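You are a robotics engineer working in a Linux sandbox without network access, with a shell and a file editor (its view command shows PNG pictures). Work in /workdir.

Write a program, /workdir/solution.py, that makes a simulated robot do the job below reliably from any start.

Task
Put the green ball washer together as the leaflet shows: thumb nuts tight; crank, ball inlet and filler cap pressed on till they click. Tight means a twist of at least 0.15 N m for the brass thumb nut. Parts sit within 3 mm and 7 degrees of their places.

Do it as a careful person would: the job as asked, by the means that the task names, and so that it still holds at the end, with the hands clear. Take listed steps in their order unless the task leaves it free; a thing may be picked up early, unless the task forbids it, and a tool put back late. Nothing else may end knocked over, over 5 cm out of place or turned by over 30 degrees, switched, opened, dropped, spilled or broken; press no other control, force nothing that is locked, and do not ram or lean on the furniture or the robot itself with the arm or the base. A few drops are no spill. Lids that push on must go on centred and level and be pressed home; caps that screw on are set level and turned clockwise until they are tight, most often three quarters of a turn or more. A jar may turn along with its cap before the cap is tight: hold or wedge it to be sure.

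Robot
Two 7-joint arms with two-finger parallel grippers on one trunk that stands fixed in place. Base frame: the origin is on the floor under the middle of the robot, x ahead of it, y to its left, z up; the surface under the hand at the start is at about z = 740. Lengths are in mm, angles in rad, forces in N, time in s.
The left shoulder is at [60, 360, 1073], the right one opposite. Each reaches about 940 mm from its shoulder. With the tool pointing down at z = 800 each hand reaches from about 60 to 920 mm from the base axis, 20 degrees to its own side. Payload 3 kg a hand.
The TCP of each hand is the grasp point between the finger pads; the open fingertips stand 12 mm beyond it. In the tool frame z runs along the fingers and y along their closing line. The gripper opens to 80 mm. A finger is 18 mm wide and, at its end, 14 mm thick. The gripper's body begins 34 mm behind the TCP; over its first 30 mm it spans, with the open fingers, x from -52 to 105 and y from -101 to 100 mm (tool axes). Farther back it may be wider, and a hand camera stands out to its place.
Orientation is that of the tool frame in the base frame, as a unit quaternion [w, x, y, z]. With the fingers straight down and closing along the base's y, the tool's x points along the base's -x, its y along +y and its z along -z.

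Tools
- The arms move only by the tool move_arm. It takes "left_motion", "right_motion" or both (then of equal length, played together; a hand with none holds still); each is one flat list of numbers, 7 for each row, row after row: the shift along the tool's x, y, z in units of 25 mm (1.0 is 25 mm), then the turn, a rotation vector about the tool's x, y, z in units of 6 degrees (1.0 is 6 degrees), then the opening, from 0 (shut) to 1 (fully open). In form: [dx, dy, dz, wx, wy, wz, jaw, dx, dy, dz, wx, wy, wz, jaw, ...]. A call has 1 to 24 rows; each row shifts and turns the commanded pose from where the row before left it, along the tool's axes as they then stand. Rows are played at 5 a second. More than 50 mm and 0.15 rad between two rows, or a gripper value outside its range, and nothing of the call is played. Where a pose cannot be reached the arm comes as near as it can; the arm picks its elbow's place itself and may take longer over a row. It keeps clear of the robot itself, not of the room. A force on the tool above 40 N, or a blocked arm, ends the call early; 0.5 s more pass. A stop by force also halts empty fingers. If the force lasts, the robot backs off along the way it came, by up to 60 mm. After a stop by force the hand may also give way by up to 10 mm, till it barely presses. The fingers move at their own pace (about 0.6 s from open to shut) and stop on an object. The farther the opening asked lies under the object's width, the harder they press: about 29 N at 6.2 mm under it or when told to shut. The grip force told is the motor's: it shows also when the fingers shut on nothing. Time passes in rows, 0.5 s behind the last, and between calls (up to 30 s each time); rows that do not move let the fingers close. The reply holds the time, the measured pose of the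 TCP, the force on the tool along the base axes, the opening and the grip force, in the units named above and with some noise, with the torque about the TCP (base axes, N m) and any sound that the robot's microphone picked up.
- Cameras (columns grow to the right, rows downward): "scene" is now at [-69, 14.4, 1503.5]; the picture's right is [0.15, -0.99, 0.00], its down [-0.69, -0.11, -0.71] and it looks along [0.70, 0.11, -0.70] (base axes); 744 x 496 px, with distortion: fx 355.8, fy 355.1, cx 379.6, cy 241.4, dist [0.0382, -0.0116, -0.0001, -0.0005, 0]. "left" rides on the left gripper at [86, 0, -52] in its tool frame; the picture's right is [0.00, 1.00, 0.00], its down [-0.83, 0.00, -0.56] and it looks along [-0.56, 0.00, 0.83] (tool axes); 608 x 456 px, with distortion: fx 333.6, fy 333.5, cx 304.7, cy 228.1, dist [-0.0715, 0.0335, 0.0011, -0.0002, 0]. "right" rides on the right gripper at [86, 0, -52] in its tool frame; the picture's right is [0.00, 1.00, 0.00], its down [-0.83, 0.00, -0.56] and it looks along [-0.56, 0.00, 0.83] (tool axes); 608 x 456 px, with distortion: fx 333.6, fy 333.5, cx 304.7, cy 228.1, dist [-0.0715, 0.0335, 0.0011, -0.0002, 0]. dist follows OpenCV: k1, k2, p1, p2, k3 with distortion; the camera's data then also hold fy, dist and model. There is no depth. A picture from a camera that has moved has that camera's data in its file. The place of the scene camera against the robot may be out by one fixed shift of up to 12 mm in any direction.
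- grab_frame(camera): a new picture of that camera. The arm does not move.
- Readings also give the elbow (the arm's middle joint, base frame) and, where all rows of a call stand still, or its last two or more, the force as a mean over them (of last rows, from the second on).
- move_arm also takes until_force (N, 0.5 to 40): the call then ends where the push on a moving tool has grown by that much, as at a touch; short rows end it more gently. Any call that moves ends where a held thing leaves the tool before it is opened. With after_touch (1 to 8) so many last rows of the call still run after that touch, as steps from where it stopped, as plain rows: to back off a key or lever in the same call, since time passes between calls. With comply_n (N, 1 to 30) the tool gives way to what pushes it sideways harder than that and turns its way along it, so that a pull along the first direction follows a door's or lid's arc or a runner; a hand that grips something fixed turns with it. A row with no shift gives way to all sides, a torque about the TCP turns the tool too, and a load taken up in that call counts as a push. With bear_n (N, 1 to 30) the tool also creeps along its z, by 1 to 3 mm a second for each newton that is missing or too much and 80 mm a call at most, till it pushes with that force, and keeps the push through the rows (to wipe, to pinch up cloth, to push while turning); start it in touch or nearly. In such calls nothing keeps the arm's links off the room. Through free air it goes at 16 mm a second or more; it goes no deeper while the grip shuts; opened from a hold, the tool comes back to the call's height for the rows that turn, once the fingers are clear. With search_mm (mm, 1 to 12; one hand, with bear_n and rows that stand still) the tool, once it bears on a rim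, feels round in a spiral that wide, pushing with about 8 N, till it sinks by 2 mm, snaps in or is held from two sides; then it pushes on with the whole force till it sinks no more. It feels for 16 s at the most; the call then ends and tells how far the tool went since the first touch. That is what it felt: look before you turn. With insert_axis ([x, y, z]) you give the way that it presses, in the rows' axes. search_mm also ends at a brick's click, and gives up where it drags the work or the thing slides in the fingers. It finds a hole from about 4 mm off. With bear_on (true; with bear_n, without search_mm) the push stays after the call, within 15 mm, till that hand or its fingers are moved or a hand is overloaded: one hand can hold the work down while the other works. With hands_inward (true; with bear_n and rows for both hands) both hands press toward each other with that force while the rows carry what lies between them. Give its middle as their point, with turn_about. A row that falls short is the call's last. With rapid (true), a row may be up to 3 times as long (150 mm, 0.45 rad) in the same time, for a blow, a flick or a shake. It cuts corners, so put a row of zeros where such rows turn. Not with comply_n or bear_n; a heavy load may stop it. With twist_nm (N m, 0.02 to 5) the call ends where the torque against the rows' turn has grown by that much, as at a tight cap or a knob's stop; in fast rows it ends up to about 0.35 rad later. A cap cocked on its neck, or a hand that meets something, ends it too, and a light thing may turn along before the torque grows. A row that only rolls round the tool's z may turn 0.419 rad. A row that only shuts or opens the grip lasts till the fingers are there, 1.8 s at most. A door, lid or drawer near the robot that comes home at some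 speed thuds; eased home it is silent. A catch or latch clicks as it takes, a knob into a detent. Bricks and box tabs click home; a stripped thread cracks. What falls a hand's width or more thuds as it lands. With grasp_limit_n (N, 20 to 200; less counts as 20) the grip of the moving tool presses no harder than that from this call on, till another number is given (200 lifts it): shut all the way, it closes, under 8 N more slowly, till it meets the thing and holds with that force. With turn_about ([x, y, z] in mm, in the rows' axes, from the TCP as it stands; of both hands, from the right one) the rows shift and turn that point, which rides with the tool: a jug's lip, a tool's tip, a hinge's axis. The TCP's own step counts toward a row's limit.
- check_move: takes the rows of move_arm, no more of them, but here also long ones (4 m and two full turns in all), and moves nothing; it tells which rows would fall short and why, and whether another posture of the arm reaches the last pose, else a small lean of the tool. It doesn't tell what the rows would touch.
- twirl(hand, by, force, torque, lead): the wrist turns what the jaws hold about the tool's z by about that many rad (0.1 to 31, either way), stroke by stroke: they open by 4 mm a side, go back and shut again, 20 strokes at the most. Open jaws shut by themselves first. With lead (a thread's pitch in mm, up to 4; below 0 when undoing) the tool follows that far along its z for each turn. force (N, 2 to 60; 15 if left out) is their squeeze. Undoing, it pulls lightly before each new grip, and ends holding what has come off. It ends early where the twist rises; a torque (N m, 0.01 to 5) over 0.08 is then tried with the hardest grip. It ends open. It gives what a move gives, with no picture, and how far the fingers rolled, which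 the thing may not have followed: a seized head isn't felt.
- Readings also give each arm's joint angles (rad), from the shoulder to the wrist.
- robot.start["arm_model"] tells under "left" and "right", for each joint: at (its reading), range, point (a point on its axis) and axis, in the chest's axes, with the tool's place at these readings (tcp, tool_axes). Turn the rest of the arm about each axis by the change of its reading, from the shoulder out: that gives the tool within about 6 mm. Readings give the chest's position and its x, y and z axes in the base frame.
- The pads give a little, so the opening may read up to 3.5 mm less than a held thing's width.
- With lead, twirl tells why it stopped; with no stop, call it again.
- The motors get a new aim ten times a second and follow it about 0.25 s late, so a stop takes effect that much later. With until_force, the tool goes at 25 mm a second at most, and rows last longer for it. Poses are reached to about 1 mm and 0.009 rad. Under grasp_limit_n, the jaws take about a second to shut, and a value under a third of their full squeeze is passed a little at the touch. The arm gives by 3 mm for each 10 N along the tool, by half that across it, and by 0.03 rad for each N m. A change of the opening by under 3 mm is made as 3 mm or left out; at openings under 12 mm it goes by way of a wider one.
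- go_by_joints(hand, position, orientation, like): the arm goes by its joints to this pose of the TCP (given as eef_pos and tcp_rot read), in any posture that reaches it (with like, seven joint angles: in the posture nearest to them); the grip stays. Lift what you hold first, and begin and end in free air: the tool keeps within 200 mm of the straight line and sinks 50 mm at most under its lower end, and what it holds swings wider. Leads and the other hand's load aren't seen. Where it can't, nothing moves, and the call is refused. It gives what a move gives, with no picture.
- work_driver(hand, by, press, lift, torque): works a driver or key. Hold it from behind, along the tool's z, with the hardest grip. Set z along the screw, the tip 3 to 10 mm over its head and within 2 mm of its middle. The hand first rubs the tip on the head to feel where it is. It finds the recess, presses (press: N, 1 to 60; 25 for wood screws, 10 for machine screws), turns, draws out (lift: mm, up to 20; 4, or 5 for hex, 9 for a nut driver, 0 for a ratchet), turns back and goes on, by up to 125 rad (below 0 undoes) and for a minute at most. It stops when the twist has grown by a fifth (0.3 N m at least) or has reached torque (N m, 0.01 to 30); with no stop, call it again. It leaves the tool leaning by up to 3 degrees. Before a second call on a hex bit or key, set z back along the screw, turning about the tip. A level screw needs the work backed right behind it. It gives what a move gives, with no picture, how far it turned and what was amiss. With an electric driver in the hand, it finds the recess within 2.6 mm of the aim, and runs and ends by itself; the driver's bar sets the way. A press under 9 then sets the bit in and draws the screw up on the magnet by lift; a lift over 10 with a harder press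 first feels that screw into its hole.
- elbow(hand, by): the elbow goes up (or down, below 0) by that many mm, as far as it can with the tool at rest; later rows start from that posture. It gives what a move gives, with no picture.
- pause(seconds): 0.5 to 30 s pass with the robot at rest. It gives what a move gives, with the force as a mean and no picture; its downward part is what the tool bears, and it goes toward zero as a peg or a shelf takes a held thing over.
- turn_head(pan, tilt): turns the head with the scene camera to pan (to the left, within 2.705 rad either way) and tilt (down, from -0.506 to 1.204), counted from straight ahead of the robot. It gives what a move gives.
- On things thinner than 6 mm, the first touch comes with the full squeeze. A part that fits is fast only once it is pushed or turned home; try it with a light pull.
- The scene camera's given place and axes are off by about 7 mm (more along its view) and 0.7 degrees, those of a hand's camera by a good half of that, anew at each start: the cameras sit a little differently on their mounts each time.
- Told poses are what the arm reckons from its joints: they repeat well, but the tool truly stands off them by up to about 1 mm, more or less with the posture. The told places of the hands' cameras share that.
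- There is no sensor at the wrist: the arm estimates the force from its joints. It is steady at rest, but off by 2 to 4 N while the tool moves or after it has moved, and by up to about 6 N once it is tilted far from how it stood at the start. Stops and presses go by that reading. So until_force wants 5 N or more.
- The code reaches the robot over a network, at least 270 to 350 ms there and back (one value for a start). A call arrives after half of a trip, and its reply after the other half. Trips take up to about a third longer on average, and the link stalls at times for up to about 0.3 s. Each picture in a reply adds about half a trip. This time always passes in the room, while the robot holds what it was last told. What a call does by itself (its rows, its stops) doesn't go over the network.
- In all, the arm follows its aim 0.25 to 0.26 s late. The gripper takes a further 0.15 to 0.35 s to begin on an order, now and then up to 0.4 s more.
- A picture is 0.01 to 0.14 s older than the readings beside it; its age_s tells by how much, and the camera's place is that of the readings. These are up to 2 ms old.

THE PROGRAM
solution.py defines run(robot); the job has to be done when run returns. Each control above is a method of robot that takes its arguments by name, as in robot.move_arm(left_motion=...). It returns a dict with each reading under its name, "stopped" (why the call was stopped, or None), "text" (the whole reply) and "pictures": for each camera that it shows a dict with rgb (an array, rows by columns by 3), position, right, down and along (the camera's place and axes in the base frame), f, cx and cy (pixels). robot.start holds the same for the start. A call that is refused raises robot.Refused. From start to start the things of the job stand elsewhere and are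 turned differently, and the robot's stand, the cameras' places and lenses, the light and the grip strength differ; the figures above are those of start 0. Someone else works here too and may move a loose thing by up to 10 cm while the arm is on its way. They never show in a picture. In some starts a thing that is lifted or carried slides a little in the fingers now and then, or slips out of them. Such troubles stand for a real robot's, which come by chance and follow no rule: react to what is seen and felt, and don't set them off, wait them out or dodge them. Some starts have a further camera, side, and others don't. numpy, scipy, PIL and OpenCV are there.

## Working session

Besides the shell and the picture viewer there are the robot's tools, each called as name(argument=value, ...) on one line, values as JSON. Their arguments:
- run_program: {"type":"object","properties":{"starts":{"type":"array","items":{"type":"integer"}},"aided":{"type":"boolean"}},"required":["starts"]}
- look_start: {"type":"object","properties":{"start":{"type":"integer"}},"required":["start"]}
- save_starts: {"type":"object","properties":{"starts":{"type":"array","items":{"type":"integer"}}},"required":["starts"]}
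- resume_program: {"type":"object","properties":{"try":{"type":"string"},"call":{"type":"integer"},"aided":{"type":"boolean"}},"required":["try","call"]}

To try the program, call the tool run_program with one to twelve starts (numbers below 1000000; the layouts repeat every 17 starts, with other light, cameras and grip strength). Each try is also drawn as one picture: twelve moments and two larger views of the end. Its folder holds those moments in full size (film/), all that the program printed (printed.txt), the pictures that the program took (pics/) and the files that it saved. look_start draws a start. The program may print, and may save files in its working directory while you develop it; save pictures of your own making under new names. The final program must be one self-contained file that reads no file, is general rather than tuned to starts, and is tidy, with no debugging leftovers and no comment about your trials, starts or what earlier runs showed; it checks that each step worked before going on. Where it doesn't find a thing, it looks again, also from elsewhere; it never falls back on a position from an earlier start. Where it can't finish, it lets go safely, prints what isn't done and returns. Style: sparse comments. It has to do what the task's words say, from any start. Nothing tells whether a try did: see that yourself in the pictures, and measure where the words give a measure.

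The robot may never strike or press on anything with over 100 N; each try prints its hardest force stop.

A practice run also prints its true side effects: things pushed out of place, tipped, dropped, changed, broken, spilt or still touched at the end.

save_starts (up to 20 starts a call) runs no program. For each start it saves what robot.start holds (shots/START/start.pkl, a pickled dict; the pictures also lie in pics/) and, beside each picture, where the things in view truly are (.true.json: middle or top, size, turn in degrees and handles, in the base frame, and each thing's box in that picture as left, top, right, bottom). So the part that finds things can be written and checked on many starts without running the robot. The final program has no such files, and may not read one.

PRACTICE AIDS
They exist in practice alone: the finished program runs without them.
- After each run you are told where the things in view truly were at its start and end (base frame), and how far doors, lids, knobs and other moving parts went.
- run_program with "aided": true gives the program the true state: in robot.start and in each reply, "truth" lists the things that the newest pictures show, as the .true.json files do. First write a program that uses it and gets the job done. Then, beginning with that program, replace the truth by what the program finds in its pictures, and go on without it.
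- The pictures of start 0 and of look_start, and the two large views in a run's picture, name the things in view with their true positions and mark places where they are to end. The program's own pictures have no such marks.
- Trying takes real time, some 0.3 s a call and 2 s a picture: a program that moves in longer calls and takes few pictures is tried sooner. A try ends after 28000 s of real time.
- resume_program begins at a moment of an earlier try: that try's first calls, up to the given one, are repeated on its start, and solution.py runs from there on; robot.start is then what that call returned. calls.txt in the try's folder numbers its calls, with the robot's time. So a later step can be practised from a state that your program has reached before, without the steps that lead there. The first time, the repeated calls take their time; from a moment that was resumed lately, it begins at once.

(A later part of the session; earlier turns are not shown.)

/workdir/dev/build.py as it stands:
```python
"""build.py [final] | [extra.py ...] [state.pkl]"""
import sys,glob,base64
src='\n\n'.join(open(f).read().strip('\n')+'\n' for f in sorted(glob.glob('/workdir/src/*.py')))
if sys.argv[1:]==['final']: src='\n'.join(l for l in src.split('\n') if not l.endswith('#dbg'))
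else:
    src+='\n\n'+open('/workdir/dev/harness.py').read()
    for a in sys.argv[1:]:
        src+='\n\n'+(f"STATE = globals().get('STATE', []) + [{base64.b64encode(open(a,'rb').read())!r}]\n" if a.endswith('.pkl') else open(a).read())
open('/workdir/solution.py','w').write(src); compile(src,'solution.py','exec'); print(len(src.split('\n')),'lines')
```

run_program(starts=[171,172,173,174,175,176,177,178,179,180,181,182])

```text
start 171: the program ran to its end; ended at 1262 s after 562 calls; force stops 0; side effects: none; picture: runs/042_start171/film.png
truly, at the start (base frame, mm): blue brush pad middle [877.0, 169.0, 770.0], turned -96.0 degrees; white lower bearing middle [659.0, -81.0, 748.0], turned -62.0 degrees; black upper bearing middle [660.0, -266.0, 756.0], turned -126.0 degrees; blue brush pad middle [878.0, 291.0, 770.0], turned -78.0 degrees; white lower bearing middle [686.0, -185.0, 748.0], turned -78.0 degrees; black upper bearing middle [764.0, -255.0, 756.0], turned -92.0 degrees; cream brush roller middle [841.0, -225.0, 772.0], turned 3.0 degrees; green washer lid middle [694.0, 253.0, 752.0], turned -92.0 degrees; white flag sign middle [825.0, 429.0, 780.0], turned -61.0 degrees; red-handled crank middle [566.0, -126.0, 750.0], turned -29.0 degrees; brass thumb nut middle [587.0, -208.0, 746.0], turned -86.0 degrees; brass thumb nut middle [554.0, -291.0, 746.0], turned -68.0 degrees; brass thumb nut middle [633.0, -200.0, 746.0], turned -102.0 degrees; brass thumb nut middle [766.0, -219.0, 746.0], turned -79.0 degrees; yellow ball inlet middle [620.0, 387.0, 755.0], turned -59.0 degrees; blue filler cap middle [734.0, 405.0, 750.0], turned -64.0 degrees
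truly, at the end (base frame, mm): cream brush roller middle [718.0, 38.0, 807.0], turned -179.0 degrees; green washer lid middle [719.0, 49.0, 852.0], turned -88.0 degrees; white flag sign middle [725.0, 50.0, 880.0], turned -88.0 degrees; red-handled crank middle [721.0, -47.0, 786.0], turned 9.0 degrees; brass thumb nut middle [642.0, 110.0, 851.0], turned -83.0 degrees; brass thumb nut middle [792.0, 114.0, 851.0], turned -41.0 degrees; brass thumb nut middle [645.0, -16.0, 851.0], turned -100.0 degrees; brass thumb nut middle [795.0, -12.0, 851.0], turned -108.0 degrees; yellow ball inlet middle [672.0, 48.0, 854.0], turned -87.0 degrees; blue filler cap middle [774.0, 51.0, 848.0], turned -92.0 degrees
Not fitted [] unsure []
TROUBLES ['the thumb nut slipped out of the fingers'] {'STOPOVER': 1, 'SEARCHED': 3, 'SLID': 2}
END calls 562 robot time 1262 real 1885 cpu 80

start 172: the program ran to its end; ended at 1318 s after 563 calls; force stops 0; side effects: none; picture: runs/042_start172/film.png
truly, at the start (base frame, mm): blue brush pad middle [777.0, 226.0, 770.0], turned -106.0 degrees; white lower bearing middle [674.0, -105.0, 748.0], turned -86.0 degrees; black upper bearing middle [808.0, -115.0, 756.0], turned -107.0 degrees; blue brush pad middle [840.0, 238.0, 770.0], turned -106.0 degrees; white lower bearing middle [822.0, -73.0, 748.0], turned -56.0 degrees; black upper bearing middle [662.0, -205.0, 756.0], turned -94.0 degrees; cream brush roller middle [800.0, -220.0, 772.0], turned -11.0 degrees; green washer lid middle [647.0, 237.0, 752.0], turned -94.0 degrees; white flag sign middle [895.0, 401.0, 780.0], turned -121.0 degrees; red-handled crank middle [594.0, -93.0, 750.0], turned 26.0 degrees; brass thumb nut middle [586.0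, -218.0, 746.0], turned -95.0 degrees; brass thumb nut middle [570.0, -274.0, 746.0], turned -108.0 degrees; brass thumb nut middle [557.0, -179.0, 746.0], turned -96.0 degrees; brass thumb nut middle [639.0, -266.0, 746.0], turned -101.0 degrees; yellow ball inlet middle [560.0, 406.0, 755.0], turned -100.0 degrees; blue filler cap middle [719.0, 402.0, 750.0], turned -123.0 degrees
truly, at the end (base frame, mm): cream brush roller middle [719.0, 38.0, 807.0], turned -180.0 degrees; green washer lid middle [719.0, 48.0, 852.0], turned -90.0 degrees; white flag sign middle [725.0, 49.0, 880.0], turned -90.0 degrees; red-handled crank middle [720.0, -47.0, 786.0], turned 133.0 degrees; brass thumb nut middle [644.0, 111.0, 851.0], turned -82.0 degrees; brass thumb nut middle [644.0, -15.0, 851.0], turned -99.0 degrees; brass thumb nut middle [794.0, 112.0, 851.0], turned -82.0 degrees; brass thumb nut middle [794.0, -14.0, 851.0], turned -101.0 degrees; yellow ball inlet middle [672.0, 48.0, 854.0], turned -129.0 degrees
Not fitted [] unsure []
TROUBLES ['the fingers missed the thumb nut'] {'STOPOVER': 3, 'SEARCHED': 3, 'SLID': 2, 'LOST': 1}
END calls 563 robot time 1318 real 1850 cpu 105

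start 173: the program ran to its end; ended at 1177 s after 482 calls; force stops 0; side effects: none; picture: runs/042_start173/film.png
truly, at the start (base frame, mm): blue brush pad middle [775.0, 264.0, 770.0], turned -105.0 degrees; white lower bearing middle [781.0, -70.0, 748.0], turned -118.0 degrees; black upper bearing middle [639.0, -186.0, 756.0], turned -111.0 degrees; blue brush pad middle [820.0, 325.0, 770.0], turned -93.0 degrees; white lower bearing middle [694.0, -204.0, 748.0], turned -79.0 degrees; black upper bearing middle [717.0, -258.0, 756.0], turned -64.0 degrees; cream brush roller middle [792.0, -183.0, 772.0], turned 5.0 degrees; green washer lid middle [649.0, 236.0, 752.0], turned -87.0 degrees; white flag sign middle [883.0, 338.0, 780.0], turned -105.0 degrees; red-handled crank middle [584.0, -96.0, 750.0], turned 17.0 degrees; brass thumb nut middle [576.0, -217.0, 746.0], turned -118.0 degrees; brass thumb nut middle [618.0, -325.0, 746.0], turned -89.0 degrees; brass thumb nut middle [670.0, -124.0, 746.0], turned -110.0 degrees; brass thumb nut middle [640.0, -269.0, 746.0], turned -70.0 degrees; yellow ball inlet middle [612.0, 393.0, 755.0], turned -97.0 degrees; blue filler cap middle [775.0, 402.0, 750.0], turned -92.0 degrees
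truly, at the end (base frame, mm): cream brush roller middle [719.0, 37.0, 807.0], turned -180.0 degrees; green washer lid middle [720.0, 48.0, 852.0], turned -90.0 degrees; white flag sign middle [725.0, 47.0, 880.0], turned -90.0 degrees; red-handled crank middle [720.0, -48.0, 786.0], turned 177.0 degrees; brass thumb nut middle [645.0, -15.0, 851.0], turned -119.0 degrees; brass thumb nut middle [644.0, 111.0, 851.0], turned -59.0 degrees; brass thumb nut middle [794.0, 112.0, 851.0], turned 174.0 degrees; brass thumb nut middle [795.0, -14.0, 851.0], turned -71.0 degrees; yellow ball inlet middle [673.0, 47.0, 854.0], turned -127.0 degrees
Not fitted [] unsure []
TROUBLES [] {'STOPOVER': 1, 'SEARCHED': 2, 'SLID': 4}
END calls 482 robot time 1176 real 1685 cpu 78

start 174: the program ran to its end; ended at 1439 s after 606 calls; force stops 0; side effects: none; picture: runs/042_start174/film.png
truly, at the start (base frame, mm): blue brush pad middle [792.0, 188.0, 770.0], turned -79.0 degrees; white lower bearing middle [685.0, -103.0, 748.0], turned -78.0 degrees; black upper bearing middle [789.0, -177.0, 756.0], turned -87.0 degrees; blue brush pad middle [779.0, 316.0, 770.0], turned -86.0 degrees; white lower bearing middle [769.0, -73.0, 748.0], turned -117.0 degrees; black upper bearing middle [788.0, -319.0, 756.0], turned -74.0 degrees; cream brush roller middle [880.0, -215.0, 772.0], turned 24.0 degrees; green washer lid middle [655.0, 220.0, 752.0], turned -88.0 degrees; white flag sign middle [776.0, 433.0, 780.0], turned -102.0 degrees; red-handled crank middle [582.0, -106.0, 750.0], turned 15.0 degrees; brass thumb nut middle [653.0, -147.0, 746.0], turned -61.0 degrees; brass thumb nut middle [665.0, -317.0, 746.0], turned -69.0 degrees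; brass thumb nut middle [583.0, -229.0, 746.0], turned -110.0 degrees; brass thumb nut middle [783.0, -128.0, 746.0], turned -109.0 degrees; yellow ball inlet middle [625.0, 402.0, 755.0], turned -95.0 degrees; blue filler cap middle [587.0, 339.0, 750.0], turned -96.0 degrees
truly, at the end (base frame, mm): blue brush pad middle [643.0, 50.0, 809.0], turned 90.0 degrees; cream brush roller middle [718.0, 39.0, 807.0], turned 180.0 degrees; green washer lid middle [718.0, 50.0, 852.0], turned -90.0 degrees; white flag sign middle [724.0, 49.0, 880.0], turned -90.0 degrees; red-handled crank middle [717.0, -46.0, 786.0], turned 173.0 degrees; brass thumb nut middle [794.0, 112.0, 851.0], turned -58.0 degrees; brass thumb nut middle [644.0, 113.0, 851.0], turned -40.0 degrees; brass thumb nut middle [643.0, -13.0, 851.0], turned -107.0 degrees; brass thumb nut middle [793.0, -14.0, 851.0], turned -145.0 degrees; yellow ball inlet middle [671.0, 50.0, 854.0], turned -125.0 degrees; blue filler cap middle [773.0, 49.0, 848.0], turned -141.0 degrees; wooden sign holder middle [776.0, 433.0, 750.0], turned -102.0 degrees
Not fitted [] unsure []
TROUBLES ['the fingers missed the lower bearing'] {'STOPOVER': 2, 'SEARCHED': 6, 'SLID': 2, 'LOST': 3}
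END calls 606 robot time 1439 real 2005 cpu 122

start 175: the program ran to its end; ended at 1322 s after 570 calls; force stops 0; side effects: none; picture: runs/042_start175/film.png
truly, at the start (base frame, mm): blue brush pad middle [804.0, 170.0, 770.0], turned -121.0 degrees; white lower bearing middle [726.0, -82.0, 748.0], turned -83.0 degrees; black upper bearing middle [785.0, -235.0, 756.0], turned -112.0 degrees; blue brush pad middle [790.0, 262.0, 770.0], turned -116.0 degrees; white lower bearing middle [701.0, -182.0, 748.0], turned -93.0 degrees; black upper bearing middle [747.0, -332.0, 756.0], turned -83.0 degrees; cream brush roller middle [845.0, -127.0, 772.0], turned -23.0 degrees; green washer lid middle [625.0, 217.0, 752.0], turned -87.0 degrees; white flag sign middle [916.0, 258.0, 780.0], turned -84.0 degrees; red-handled crank middle [622.0, -72.0, 750.0], turned -16.0 degrees; brass thumb nut middle [584.0, -215.0, 746.0], turned -101.0 degrees; brass thumb nut middle [647.0, -330.0, 746.0], turned -94.0 degrees; brass thumb nut middle [649.0, -170.0, 746.0], turned -53.0 degrees; brass thumb nut middle [540.0, -126.0, 746.0], turned -98.0 degrees; yellow ball inlet middle [630.0, 347.0, 755.0], turned -83.0 degrees; blue filler cap middle [778.0, 358.0, 750.0], turned -95.0 degrees
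truly, at the end (base frame, mm): cream brush roller middle [720.0, 40.0, 807.0], turned 180.0 degrees; green washer lid middle [721.0, 50.0, 852.0], turned -90.0 degrees; white flag sign middle [728.0, 50.0, 880.0], turned -90.0 degrees; red-handled crank middle [719.0, -45.0, 786.0], turned 4.0 degrees; brass thumb nut middle [645.0, -12.0, 851.0], turned -100.0 degrees; brass thumb nut middle [795.0, -13.0, 851.0], turned -78.0 degrees; brass thumb nut middle [795.0, 113.0, 851.0], turned -51.0 degrees; brass thumb nut middle [645.0, 114.0, 851.0], turned -100.0 degrees; yellow ball inlet middle [674.0, 51.0, 854.0], turned -113.0 degrees
Not fitted [] unsure []
TROUBLES ['the crank slipped out of the fingers'] {'STOPOVER': 2, 'SEARCHED': 6, 'SLID': 4, 'LOST': 1}
END calls 570 robot time 1322 real 1942 cpu 89

start 176: the program ran to its end; ended at 1226 s after 505 calls; force stops 0; side effects: none; picture: runs/042_start176/film.png
truly, at the start (base frame, mm): blue brush pad middle [849.0, 194.0, 770.0], turned -91.0 degrees; white lower bearing middle [763.0, -49.0, 748.0], turned -91.0 degrees; black upper bearing middle [784.0, -264.0, 756.0], turned -103.0 degrees; blue brush pad middle [809.0, 316.0, 770.0], turned -125.0 degrees; white lower bearing middle [657.0, -208.0, 748.0], turned -86.0 degrees; black upper bearing middle [713.0, -226.0, 756.0], turned -76.0 degrees; cream brush roller middle [856.0, -138.0, 772.0], turned -24.0 degrees; green washer lid middle [660.0, 244.0, 752.0], turned -92.0 degrees; white flag sign middle [903.0, 339.0, 780.0], turned -112.0 degrees; red-handled crank middle [572.0, -109.0, 750.0], turned 26.0 degrees; brass thumb nut middle [671.0, -145.0, 746.0], turned -107.0 degrees; brass thumb nut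 middle [594.0, -308.0, 746.0], turned -81.0 degrees; brass thumb nut middle [545.0, -193.0, 746.0], turned -75.0 degrees; brass thumb nut middle [597.0, -182.0, 746.0], turned -92.0 degrees; yellow ball inlet middle [558.0, 384.0, 755.0], turned -66.0 degrees; blue filler cap middle [790.0, 428.0, 750.0], turned -67.0 degrees
truly, at the end (base frame, mm): blue brush pad middle [643.0, 50.0, 809.0], turned 90.0 degrees; cream brush roller middle [720.0, 40.0, 807.0], turned -180.0 degrees; green washer lid middle [720.0, 50.0, 852.0], turned -90.0 degrees; white flag sign middle [724.0, 50.0, 880.0], turned -90.0 degrees; red-handled crank middle [720.0, -45.0, 786.0], turned 7.0 degrees; brass thumb nut middle [794.0, 114.0, 851.0], turned -95.0 degrees; brass thumb nut middle [794.0, -12.0, 851.0], turned -68.0 degrees; brass thumb nut middle [644.0, 113.0, 851.0], turned -65.0 degrees; brass thumb nut middle [644.0, -13.0, 851.0], turned -95.0 degrees; yellow ball inlet middle [673.0, 50.0, 854.0], turned -97.0 degrees; blue filler cap middle [775.0, 50.0, 848.0], turned -97.0 degrees
Not fitted [] unsure []
TROUBLES [] {'STOPOVER': 1, 'SEARCHED': 5, 'SLID': 1}
END calls 505 robot time 1226 real 1768 cpu 76

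start 177: the program ran to its end; ended at 1225 s after 498 calls; force stops 0; side effects: none; picture: runs/042_start177/film.png
truly, at the start (base frame, mm): blue brush pad middle [846.0, 264.0, 770.0], turned -90.0 degrees; white lower bearing middle [741.0, 23.0, 748.0], turned -103.0 degrees; black upper bearing middle [722.0, -137.0, 756.0], turned -61.0 degrees; blue brush pad middle [849.0, 384.0, 770.0], turned -105.0 degrees; white lower bearing middle [781.0, -16.0, 748.0], turned -97.0 degrees; black upper bearing middle [660.0, -195.0, 756.0], turned -104.0 degrees; cream brush roller middle [796.0, -129.0, 772.0], turned 5.0 degrees; green washer lid middle [690.0, 331.0, 752.0], turned -92.0 degrees; white flag sign middle [848.0, 515.0, 780.0], turned -112.0 degrees; red-handled crank middle [607.0, 19.0, 750.0], turned 23.0 degrees; brass thumb nut middle [544.0, -106.0, 746.0], turned -64.0 degrees; brass thumb nut middle [585.0, -216.0, 746.0], turned -107.0 degrees; brass thumb nut middle [630.0, -126.0, 746.0], turned -92.0 degrees; brass thumb nut middle [655.0, -84.0, 746.0], turned -128.0 degrees; yellow ball inlet middle [613.0, 467.0, 755.0], turned -107.0 degrees; blue filler cap middle [776.0, 477.0, 750.0], turned -115.0 degrees
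truly, at the end (base frame, mm): cream brush roller middle [720.0, 140.0, 807.0], turned -180.0 degrees; green washer lid middle [720.0, 151.0, 852.0], turned -89.0 degrees; white flag sign middle [725.0, 152.0, 880.0], turned -89.0 degrees; red-handled crank middle [720.0, 55.0, 786.0], turned 152.0 degrees; brass thumb nut middle [645.0, 87.0, 851.0], turned -66.0 degrees; brass thumb nut middle [644.0, 213.0, 851.0], turned -130.0 degrees; brass thumb nut middle [794.0, 214.0, 851.0], turned -50.0 degrees; brass thumb nut middle [795.0, 88.0, 851.0], turned -128.0 degrees; yellow ball inlet middle [673.0, 150.0, 854.0], turned -136.0 degrees
Not fitted [] unsure []
TROUBLES [] {'STOPOVER': 2, 'SEARCHED': 3, 'SLID': 2}
END calls 498 robot time 1225 real 1737 cpu 91

start 178: the program ran to its end; ended at 1178 s after 492 calls; force stops 0; side effects: none; picture: runs/042_start178/film.png
truly, at the start (base frame, mm): blue brush pad middle [823.0, 194.0, 770.0], turned -88.0 degrees; white lower bearing middle [656.0, -65.0, 748.0], turned -60.0 degrees; black upper bearing middle [659.0, -242.0, 756.0], turned -85.0 degrees; blue brush pad middle [862.0, 250.0, 770.0], turned -86.0 degrees; white lower bearing middle [715.0, -166.0, 748.0], turned -103.0 degrees; black upper bearing middle [819.0, -300.0, 756.0], turned -112.0 degrees; cream brush roller middle [804.0, -168.0, 772.0], turned 13.0 degrees; green washer lid middle [662.0, 224.0, 752.0], turned -81.0 degrees; white flag sign middle [806.0, 405.0, 780.0], turned -89.0 degrees; red-handled crank middle [624.0, -140.0, 750.0], turned -15.0 degrees; brass thumb nut middle [562.0, -202.0, 746.0], turned -80.0 degrees; brass thumb nut middle [636.0, -308.0, 746.0], turned -112.0 degrees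; brass thumb nut middle [549.0, -145.0, 746.0], turned -65.0 degrees; brass thumb nut middle [580.0, -281.0, 746.0], turned -119.0 degrees; yellow ball inlet middle [568.0, 401.0, 755.0], turned -112.0 degrees; blue filler cap middle [656.0, 367.0, 750.0], turned -83.0 degrees
truly, at the end (base frame, mm): cream brush roller middle [718.0, 38.0, 807.0], turned -180.0 degrees; green washer lid middle [718.0, 48.0, 852.0], turned -90.0 degrees; white flag sign middle [723.0, 48.0, 880.0], turned -90.0 degrees; red-handled crank middle [719.0, -47.0, 786.0], turned 32.0 degrees; brass thumb nut middle [643.0, -15.0, 851.0], turned -83.0 degrees; brass thumb nut middle [642.0, 111.0, 851.0], turned -100.0 degrees; brass thumb nut middle [792.0, 112.0, 851.0], turned -53.0 degrees; brass thumb nut middle [793.0, -14.0, 851.0], turned -117.0 degrees; yellow ball inlet middle [671.0, 48.0, 854.0], turned -142.0 degrees; blue filler cap middle [773.0, 49.0, 848.0], turned -112.0 degrees
Not fitted [] unsure []
TROUBLES ['the fingers missed the thumb nut'] {'SEARCHED': 5, 'LOST': 1}
END calls 492 robot time 1178 real 1738 cpu 65

start 179: the program ran to its end; ended at 1446 s after 586 calls; force stops 1, the hardest at 40 N; side effects: none; picture: runs/042_start179/film.png
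truly, at the start (base frame, mm): blue brush pad middle [775.0, 277.0, 770.0], turned -115.0 degrees; white lower bearing middle [757.0, 32.0, 748.0], turned -125.0 degrees; black upper bearing middle [726.0, -139.0, 756.0], turned -76.0 degrees; blue brush pad middle [806.0, 361.0, 770.0], turned -91.0 degrees; white lower bearing middle [743.0, -32.0, 748.0], turned -123.0 degrees; black upper bearing middle [592.0, -172.0, 756.0], turned -58.0 degrees; cream brush roller middle [859.0, -30.0, 772.0], turned -7.0 degrees; green washer lid middle [625.0, 342.0, 752.0], turned -94.0 degrees; white flag sign middle [827.0, 498.0, 780.0], turned -86.0 degrees; red-handled crank middle [622.0, 1.0, 750.0], turned -4.0 degrees; brass thumb nut middle [567.0, -88.0, 746.0], turned -91.0 degrees; brass thumb nut middle [632.0, -218.0, 746.0], turned -57.0 degrees; brass thumb nut middle [669.0, -89.0, 746.0], turned -88.0 degrees; brass thumb nut middle [592.0, -126.0, 746.0], turned -87.0 degrees; yellow ball inlet middle [629.0, 489.0, 755.0], turned -100.0 degrees; blue filler cap middle [730.0, 455.0, 750.0], turned -82.0 degrees
truly, at the end (base frame, mm): cream brush roller middle [719.0, 141.0, 807.0], turned 180.0 degrees; green washer lid middle [719.0, 150.0, 852.0], turned -90.0 degrees; white flag sign middle [725.0, 150.0, 880.0], turned -90.0 degrees; red-handled crank middle [719.0, 56.0, 786.0], turned 14.0 degrees; brass thumb nut middle [644.0, 214.0, 851.0], turned -75.0 degrees; brass thumb nut middle [794.0, 87.0, 851.0], turned 29.0 degrees; brass thumb nut middle [794.0, 213.0, 851.0], turned -97.0 degrees; brass thumb nut middle [644.0, 88.0, 851.0], turned -90.0 degrees; yellow ball inlet middle [672.0, 150.0, 854.0], turned -130.0 degrees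; blue filler cap middle [774.0, 150.0, 848.0], turned -113.0 degrees
Not fitted [] unsure []
TROUBLES ['there is no room to take the roller', 'the thumb nut slipped out of the fingers', 'the thumb nut slipped out of the fingers', 'the thumb nut finds no thread, so it is upside down'] {'STOPOVER': 4, 'SEARCHED': 1, 'SLID': 4, 'LOST': 1}
END calls 586 robot time 1446 real 1906 cpu 150

start 180: the program ran to its end; ended at 1444 s after 667 calls; force stops 0; side effects: none; picture: runs/042_start180/film.png
truly, at the start (base frame, mm): blue brush pad middle [869.0, 179.0, 770.0], turned -109.0 degrees; white lower bearing middle [713.0, -72.0, 748.0], turned -99.0 degrees; black upper bearing middle [717.0, -235.0, 756.0], turned -98.0 degrees; blue brush pad middle [797.0, 330.0, 770.0], turned -70.0 degrees; white lower bearing middle [722.0, -184.0, 748.0], turned -118.0 degrees; black upper bearing middle [805.0, -315.0, 756.0], turned -92.0 degrees; cream brush roller middle [823.0, -200.0, 772.0], turned -35.0 degrees; green washer lid middle [624.0, 246.0, 752.0], turned -89.0 degrees; white flag sign middle [801.0, 419.0, 780.0], turned -65.0 degrees; red-handled crank middle [635.0, -118.0, 750.0], turned -13.0 degrees; brass thumb nut middle [533.0, -165.0, 746.0], turned -80.0 degrees; brass thumb nut middle [601.0, -292.0, 746.0], turned -76.0 degrees; brass thumb nut middle [667.0, -224.0, 746.0], turned -68.0 degrees; brass thumb nut middle [581.0, -226.0, 746.0], turned -72.0 degrees; yellow ball inlet middle [629.0, 392.0, 755.0], turned -69.0 degrees; blue filler cap middle [711.0, 358.0, 750.0], turned -79.0 degrees
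truly, at the end (base frame, mm): blue brush pad middle [641.0, 50.0, 809.0], turned 89.0 degrees; cream brush roller middle [716.0, 38.0, 807.0], turned 179.0 degrees; green washer lid middle [717.0, 48.0, 852.0], turned -91.0 degrees; white flag sign middle [722.0, 47.0, 880.0], turned -91.0 degrees; red-handled crank middle [713.0, -47.0, 786.0], turned 178.0 degrees; brass thumb nut middle [792.0, 110.0, 851.0], turned -53.0 degrees; brass thumb nut middle [642.0, 112.0, 851.0], turned -37.0 degrees; brass thumb nut middle [790.0, -16.0, 851.0], turned -63.0 degrees; brass thumb nut middle [640.0, -14.0, 851.0], turned -69.0 degrees; yellow ball inlet middle [670.0, 48.0, 854.0], turned -100.0 degrees; blue filler cap middle [772.0, 47.0, 848.0], turned -108.0 degrees
Not fitted [] unsure []
TROUBLES ['the crank has shifted in the fingers'] {'STOPOVER': 2, 'SEARCHED': 10, 'PUSHED': 1, 'SLID': 6}
END calls 667 robot time 1444 real 2217 cpu 95

start 181: the program ran to its end; ended at 1236 s after 524 calls; force stops 0; side effects: none; picture: runs/042_start181/film.png
truly, at the start (base frame, mm): blue brush pad middle [824.0, 177.0, 770.0], turned -86.0 degrees; white lower bearing middle [824.0, -56.0, 748.0], turned -93.0 degrees; black upper bearing middle [660.0, -244.0, 756.0], turned -84.0 degrees; blue brush pad middle [874.0, 286.0, 770.0], turned -56.0 degrees; white lower bearing middle [644.0, -170.0, 748.0], turned -111.0 degrees; black upper bearing middle [778.0, -286.0, 756.0], turned -108.0 degrees; cream brush roller middle [815.0, -178.0, 772.0], turned -14.0 degrees; green washer lid middle [687.0, 215.0, 752.0], turned -88.0 degrees; white flag sign middle [825.0, 410.0, 780.0], turned -120.0 degrees; red-handled crank middle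 [638.0, -102.0, 750.0], turned -30.0 degrees; brass thumb nut middle [538.0, -83.0, 746.0], turned -89.0 degrees; brass thumb nut middle [595.0, -204.0, 746.0], turned -55.0 degrees; brass thumb nut middle [535.0, -148.0, 746.0], turned -86.0 degrees; brass thumb nut middle [636.0, -286.0, 746.0], turned -63.0 degrees; yellow ball inlet middle [573.0, 400.0, 755.0], turned -105.0 degrees; blue filler cap middle [648.0, 406.0, 750.0], turned -100.0 degrees
truly, at the end (base frame, mm): cream brush roller middle [718.0, 40.0, 807.0], turned -180.0 degrees; green washer lid middle [719.0, 50.0, 852.0], turned -89.0 degrees; white flag sign middle [724.0, 51.0, 880.0], turned -89.0 degrees; red-handled crank middle [719.0, -45.0, 786.0], turned 7.0 degrees; brass thumb nut middle [644.0, -14.0, 851.0], turned -104.0 degrees; brass thumb nut middle [643.0, 112.0, 851.0], turned -44.0 degrees; brass thumb nut middle [793.0, 114.0, 851.0], turned -71.0 degrees; brass thumb nut middle [794.0, -12.0, 851.0], turned -53.0 degrees; yellow ball inlet middle [672.0, 50.0, 854.0], turned -134.0 degrees; blue filler cap middle [774.0, 51.0, 848.0], turned -130.0 degrees
Not fitted [] unsure []
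TROUBLES ['the fingers missed the lid'] {'STOPOVER': 1, 'SEARCHED': 7, 'SLID': 5, 'LOST': 1}
END calls 524 robot time 1236 real 1785 cpu 76

start 182: the program ran to its end; ended at 1378 s after 557 calls; force stops 0; side effects: none; picture: runs/042_start182/film.png
truly, at the start (base frame, mm): blue brush pad middle [888.0, 253.0, 770.0], turned -80.0 degrees; white lower bearing middle [857.0, 32.0, 748.0], turned -115.0 degrees; black upper bearing middle [715.0, -134.0, 756.0], turned -70.0 degrees; blue brush pad middle [829.0, 382.0, 770.0], turned -118.0 degrees; white lower bearing middle [760.0, 20.0, 748.0], turned -72.0 degrees; black upper bearing middle [684.0, -182.0, 756.0], turned -87.0 degrees; cream brush roller middle [822.0, -113.0, 772.0], turned -25.0 degrees; green washer lid middle [681.0, 335.0, 752.0], turned -91.0 degrees; white flag sign middle [799.0, 516.0, 780.0], turned -111.0 degrees; red-handled crank middle [598.0, -11.0, 750.0], turned -31.0 degrees; brass thumb nut middle [587.0, -116.0, 746.0], turned -70.0 degrees; brass thumb nut middle [664.0, -235.0, 746.0], turned -112.0 degrees; brass thumb nut middle [650.0, -110.0, 746.0], turned -97.0 degrees; brass thumb nut middle [610.0, -177.0, 746.0], turned -110.0 degrees; yellow ball inlet middle [588.0, 467.0, 755.0], turned -94.0 degrees; blue filler cap middle [662.0, 449.0, 750.0], turned -109.0 degrees
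truly, at the end (base frame, mm): cream brush roller middle [716.0, 145.0, 807.0], turned -179.0 degrees; green washer lid middle [716.0, 155.0, 852.0], turned -89.0 degrees; white flag sign middle [722.0, 155.0, 880.0], turned -88.0 degrees; red-handled crank middle [717.0, 60.0, 786.0], turned 151.0 degrees; brass thumb nut middle [640.0, 217.0, 851.0], turned -52.0 degrees; brass thumb nut middle [792.0, 94.0, 851.0], turned -97.0 degrees; brass thumb nut middle [790.0, 220.0, 851.0], turned -82.0 degrees; brass thumb nut middle [642.0, 91.0, 851.0], turned -113.0 degrees; yellow ball inlet middle [669.0, 154.0, 854.0], turned -120.0 degrees; blue filler cap middle [771.0, 157.0, 848.0], turned -137.0 degrees
Not fitted [] unsure []
TROUBLES ['there is no room to take the lower bearing'] {'STOPOVER': 4, 'SHOVE': 2, 'SEARCHED': 5, 'SLID': 5}
END calls 557 robot time 1378 real 1932 cpu 121
```

```bash
cd /workdir && ls && ls runs | tail -20 && python3 dev/build.py final && wc -l solution.py && grep -n "dbg\|traceback\|open(\|import " solution.py
```

```text
dev
log.txt
pics
runs
shots
solution.py
src
src_bak1
src_bak10
src_bak11
src_bak2
src_bak3
src_bak4
src_bak5
src_bak6
src_bak7
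src_bak8
src_bak9
start0
v
039_start165
039_start166
039_start167
039_start168
039_start169
039_start170
040_start163
041_start163
042_start171
042_start172
042_start173
042_start174
042_start175
042_start176
042_start177
042_start178
042_start179
042_start180
042_start181
042_start182
2387 lines
2386 solution.py
2:import re
3:from collections import Counter, namedtuple
4:from functools import cached_property, lru_cache
5:from itertools import product
7:import cv2
8:import numpy as np
9:from scipy.optimize import least_squares
10:from scipy.spatial import Delaunay, cKDTree
11:from scipy.spatial.distance import cdist
12:from scipy.spatial.transform import Rotation
```

```bash
cd /workdir && grep -n -i "force\|stop" runs/042_start179/printed.txt | head -30; ls runs/042_start179; grep -n "stopped\|40 N\|force" runs/042_start179/calls.txt | head -20
```

```text
2:TROUBLES ['there is no room to take the roller', 'the thumb nut slipped out of the fingers', 'the thumb nut slipped out of the fingers', 'the thumb nut finds no thread, so it is upside down'] {'STOPOVER': 4, 'SEARCHED': 1, 'SLID': 4, 'LOST': 1}
calls.txt
cases.pkl
film
film.png
fits.pkl
log.txt
pics
printed.txt
solution.py
state_0034_survey.pkl
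state_0053_s0.pkl
state_0074_s1.pkl
state_0093_s2.pkl
state_0130_s3.pkl
state_0169_s4.pkl
state_0189_s5.pkl
state_0209_s6.pkl
state_0234_s7.pkl
state_0256_s8.pkl
state_0302_s9.pkl
state_0355_s10.pkl
state_0401_s11.pkl
state_0527_s12.pkl
state_0546_s13.pkl
state_0566_s14.pkl
state_0585_s15.pkl
```

```bash
cd /workdir && cat runs/042_start179/printed.txt | cut -c1-300; grep -n -i "stop" runs/042_start179/log.txt | cut -c1-220 | head -40
```

```text
Not fitted [] unsure []
TROUBLES ['there is no room to take the roller', 'the thumb nut slipped out of the fingers', 'the thumb nut slipped out of the fingers', 'the thumb nut finds no thread, so it is upside down'] {'STOPOVER': 4, 'SEARCHED': 1, 'SLID': 4, 'LOST': 1}
END calls 586 robot time 1446 real 1906 cpu 150
192:PLAN left lower bearing 9.1s cost 26.8 right w33.6 STOPOVER tool [756.3 32.0 758.7 | 14.4 -27.6 53.7] -> [714.5 -30.6 758.7 | 11.8 -28.4 43.9]
234:  #125 301s move l n14 [718.9, 202.2, 856.1] F[-0.5, 0.2, -0.9]  o13.7 g34.1 q3 -0.0 {'until_force': 8} stopped in row 4 (left hand): TOUCH
236:  #126 310s move l n3 [717.6, 202.6, 811.2] F[-1.1, -0.3, -0.4]  o13.7 g33.8 q3 -0.0 {'bear_n': 6, 'search_mm': 3, 'insert_axis': [0.014730996855352972, -0.00022529509871151683, 0.9998914675972412]} the left tool wen
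254:PLAN roller 1.7s cost 46.9 right w67.6813069857814 skewed STOPOVER tool [856.9 -28.4 783.1 | 49.5 28.9 -111.2] -> [732.6 -31.4 777.6 | 28.2 42.2 -63.3]
293:  #156 387s move l n1 [717.3, -19.4, 783.2] F[-1.5, 0.0, 1.8]  o43.7 g33.5 q3 -0.2  stopped in row 1 (left hand): the force on the tool passed its limit at 40 N (the readings are from after the stop); the commanded p
409:  #228 534s move l n8 [720.7, 227.1, 813.1] F[0.0, 1.5, 0.5]  o0.0 g26.6 q3 -0.1 {'until_force': 5} stopped in row 8 (left hand): TOUCH
410:  #229 537s move r n21 [763.1, 41.1, 814.6] F[0.6, -2.3, -0.2]  o18.6 g33.7 q3 0.1 {'until_force': 16} heard: snap stopped in row 11 (right hand): TOUCH
472:  #270 619s move l n7 [643.7, 87.8, 865.7] F[0.5, 0.7, 0.7]  o20.9 g34.3 q3 -0.0 {'until_force': 8} stopped in row 5 (left hand): TOUCH
539:  #317 737s move l n7 [643.8, 213.8, 866.1] F[0.8, -0.2, 1.2]  o20.9 g34.2 q3 -0.0 {'until_force': 8} stopped in row 6 (left hand): TOUCH
621:  #371 861s move l n7 [794.1, 213.1, 865.7] F[-0.3, 0.8, 0.1]  o19.8 g33.8 q3 -0.0 {'until_force': 8} stopped in row 5 (left hand): TOUCH
674:  #409 966s move l n12 [632.6, -217.9, 840.8] F[-0.2, -0.3, -0.6]  o0.0 g26.7 q3 0.2  stopped in row 10 (left hand): the held thing left the tool; the commanded pose is now the measured one
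694:  #422 1000s move l n12 [633.9, -216.4, 866.8] F[-0.1, -1.3, -0.4]  o0.0 g26.0 q3 0.2  stopped in row 12 (left hand): the held thing left the tool; the commanded pose is now the measured one
737:PLAN far right thumb nut 26.4s cost 58.8 left w22 STOPOVER tool [633.9 -216.4 757.0 | -13.0 -31.3 -43.7] -> [625.0 -133.1 758.7 | 73.2 -0.0 -164.4]
754:PLAN far right thumb nut 36.3s cost 31.0 right w22 STOPOVER tool [644.2 -133.1 757.0 | -51.1 0.0 -172.6] -> [577.8 -91.2 758.7 | -12.6 46.9 28.2]
771:  #478 1198s move r n4 [578.1, -91.2, 760.2] F[1.8, -0.2, -0.7]  o19.8 g34.1 q3 -0.4 {'until_force': 6} stopped in row 4 (right hand): TOUCH
795:  #494 1234s move l n7 [794.2, 87.8, 865.2] F[0.5, -0.4, 1.1]  o20.1 g33.9 q3 -0.3 {'until_force': 8} stopped in row 7 (left hand): TOUCH
868:  #543 1360s move l n11 [774.2, 150.3, 860.0] F[0.8, -0.5, 0.7]  o28.5 g34.0 q3 -0.2 {'until_force': 25} heard: snap stopped in row 8 (left hand): TOUCH
900:  #563 1400s move l n11 [671.7, 150.5, 863.6] F[1.6, -0.7, 0.7]  o57.8 g34.0 q3 -0.2 {'until_force': 25} heard: snap stopped in row 8 (left hand): TOUCH
```

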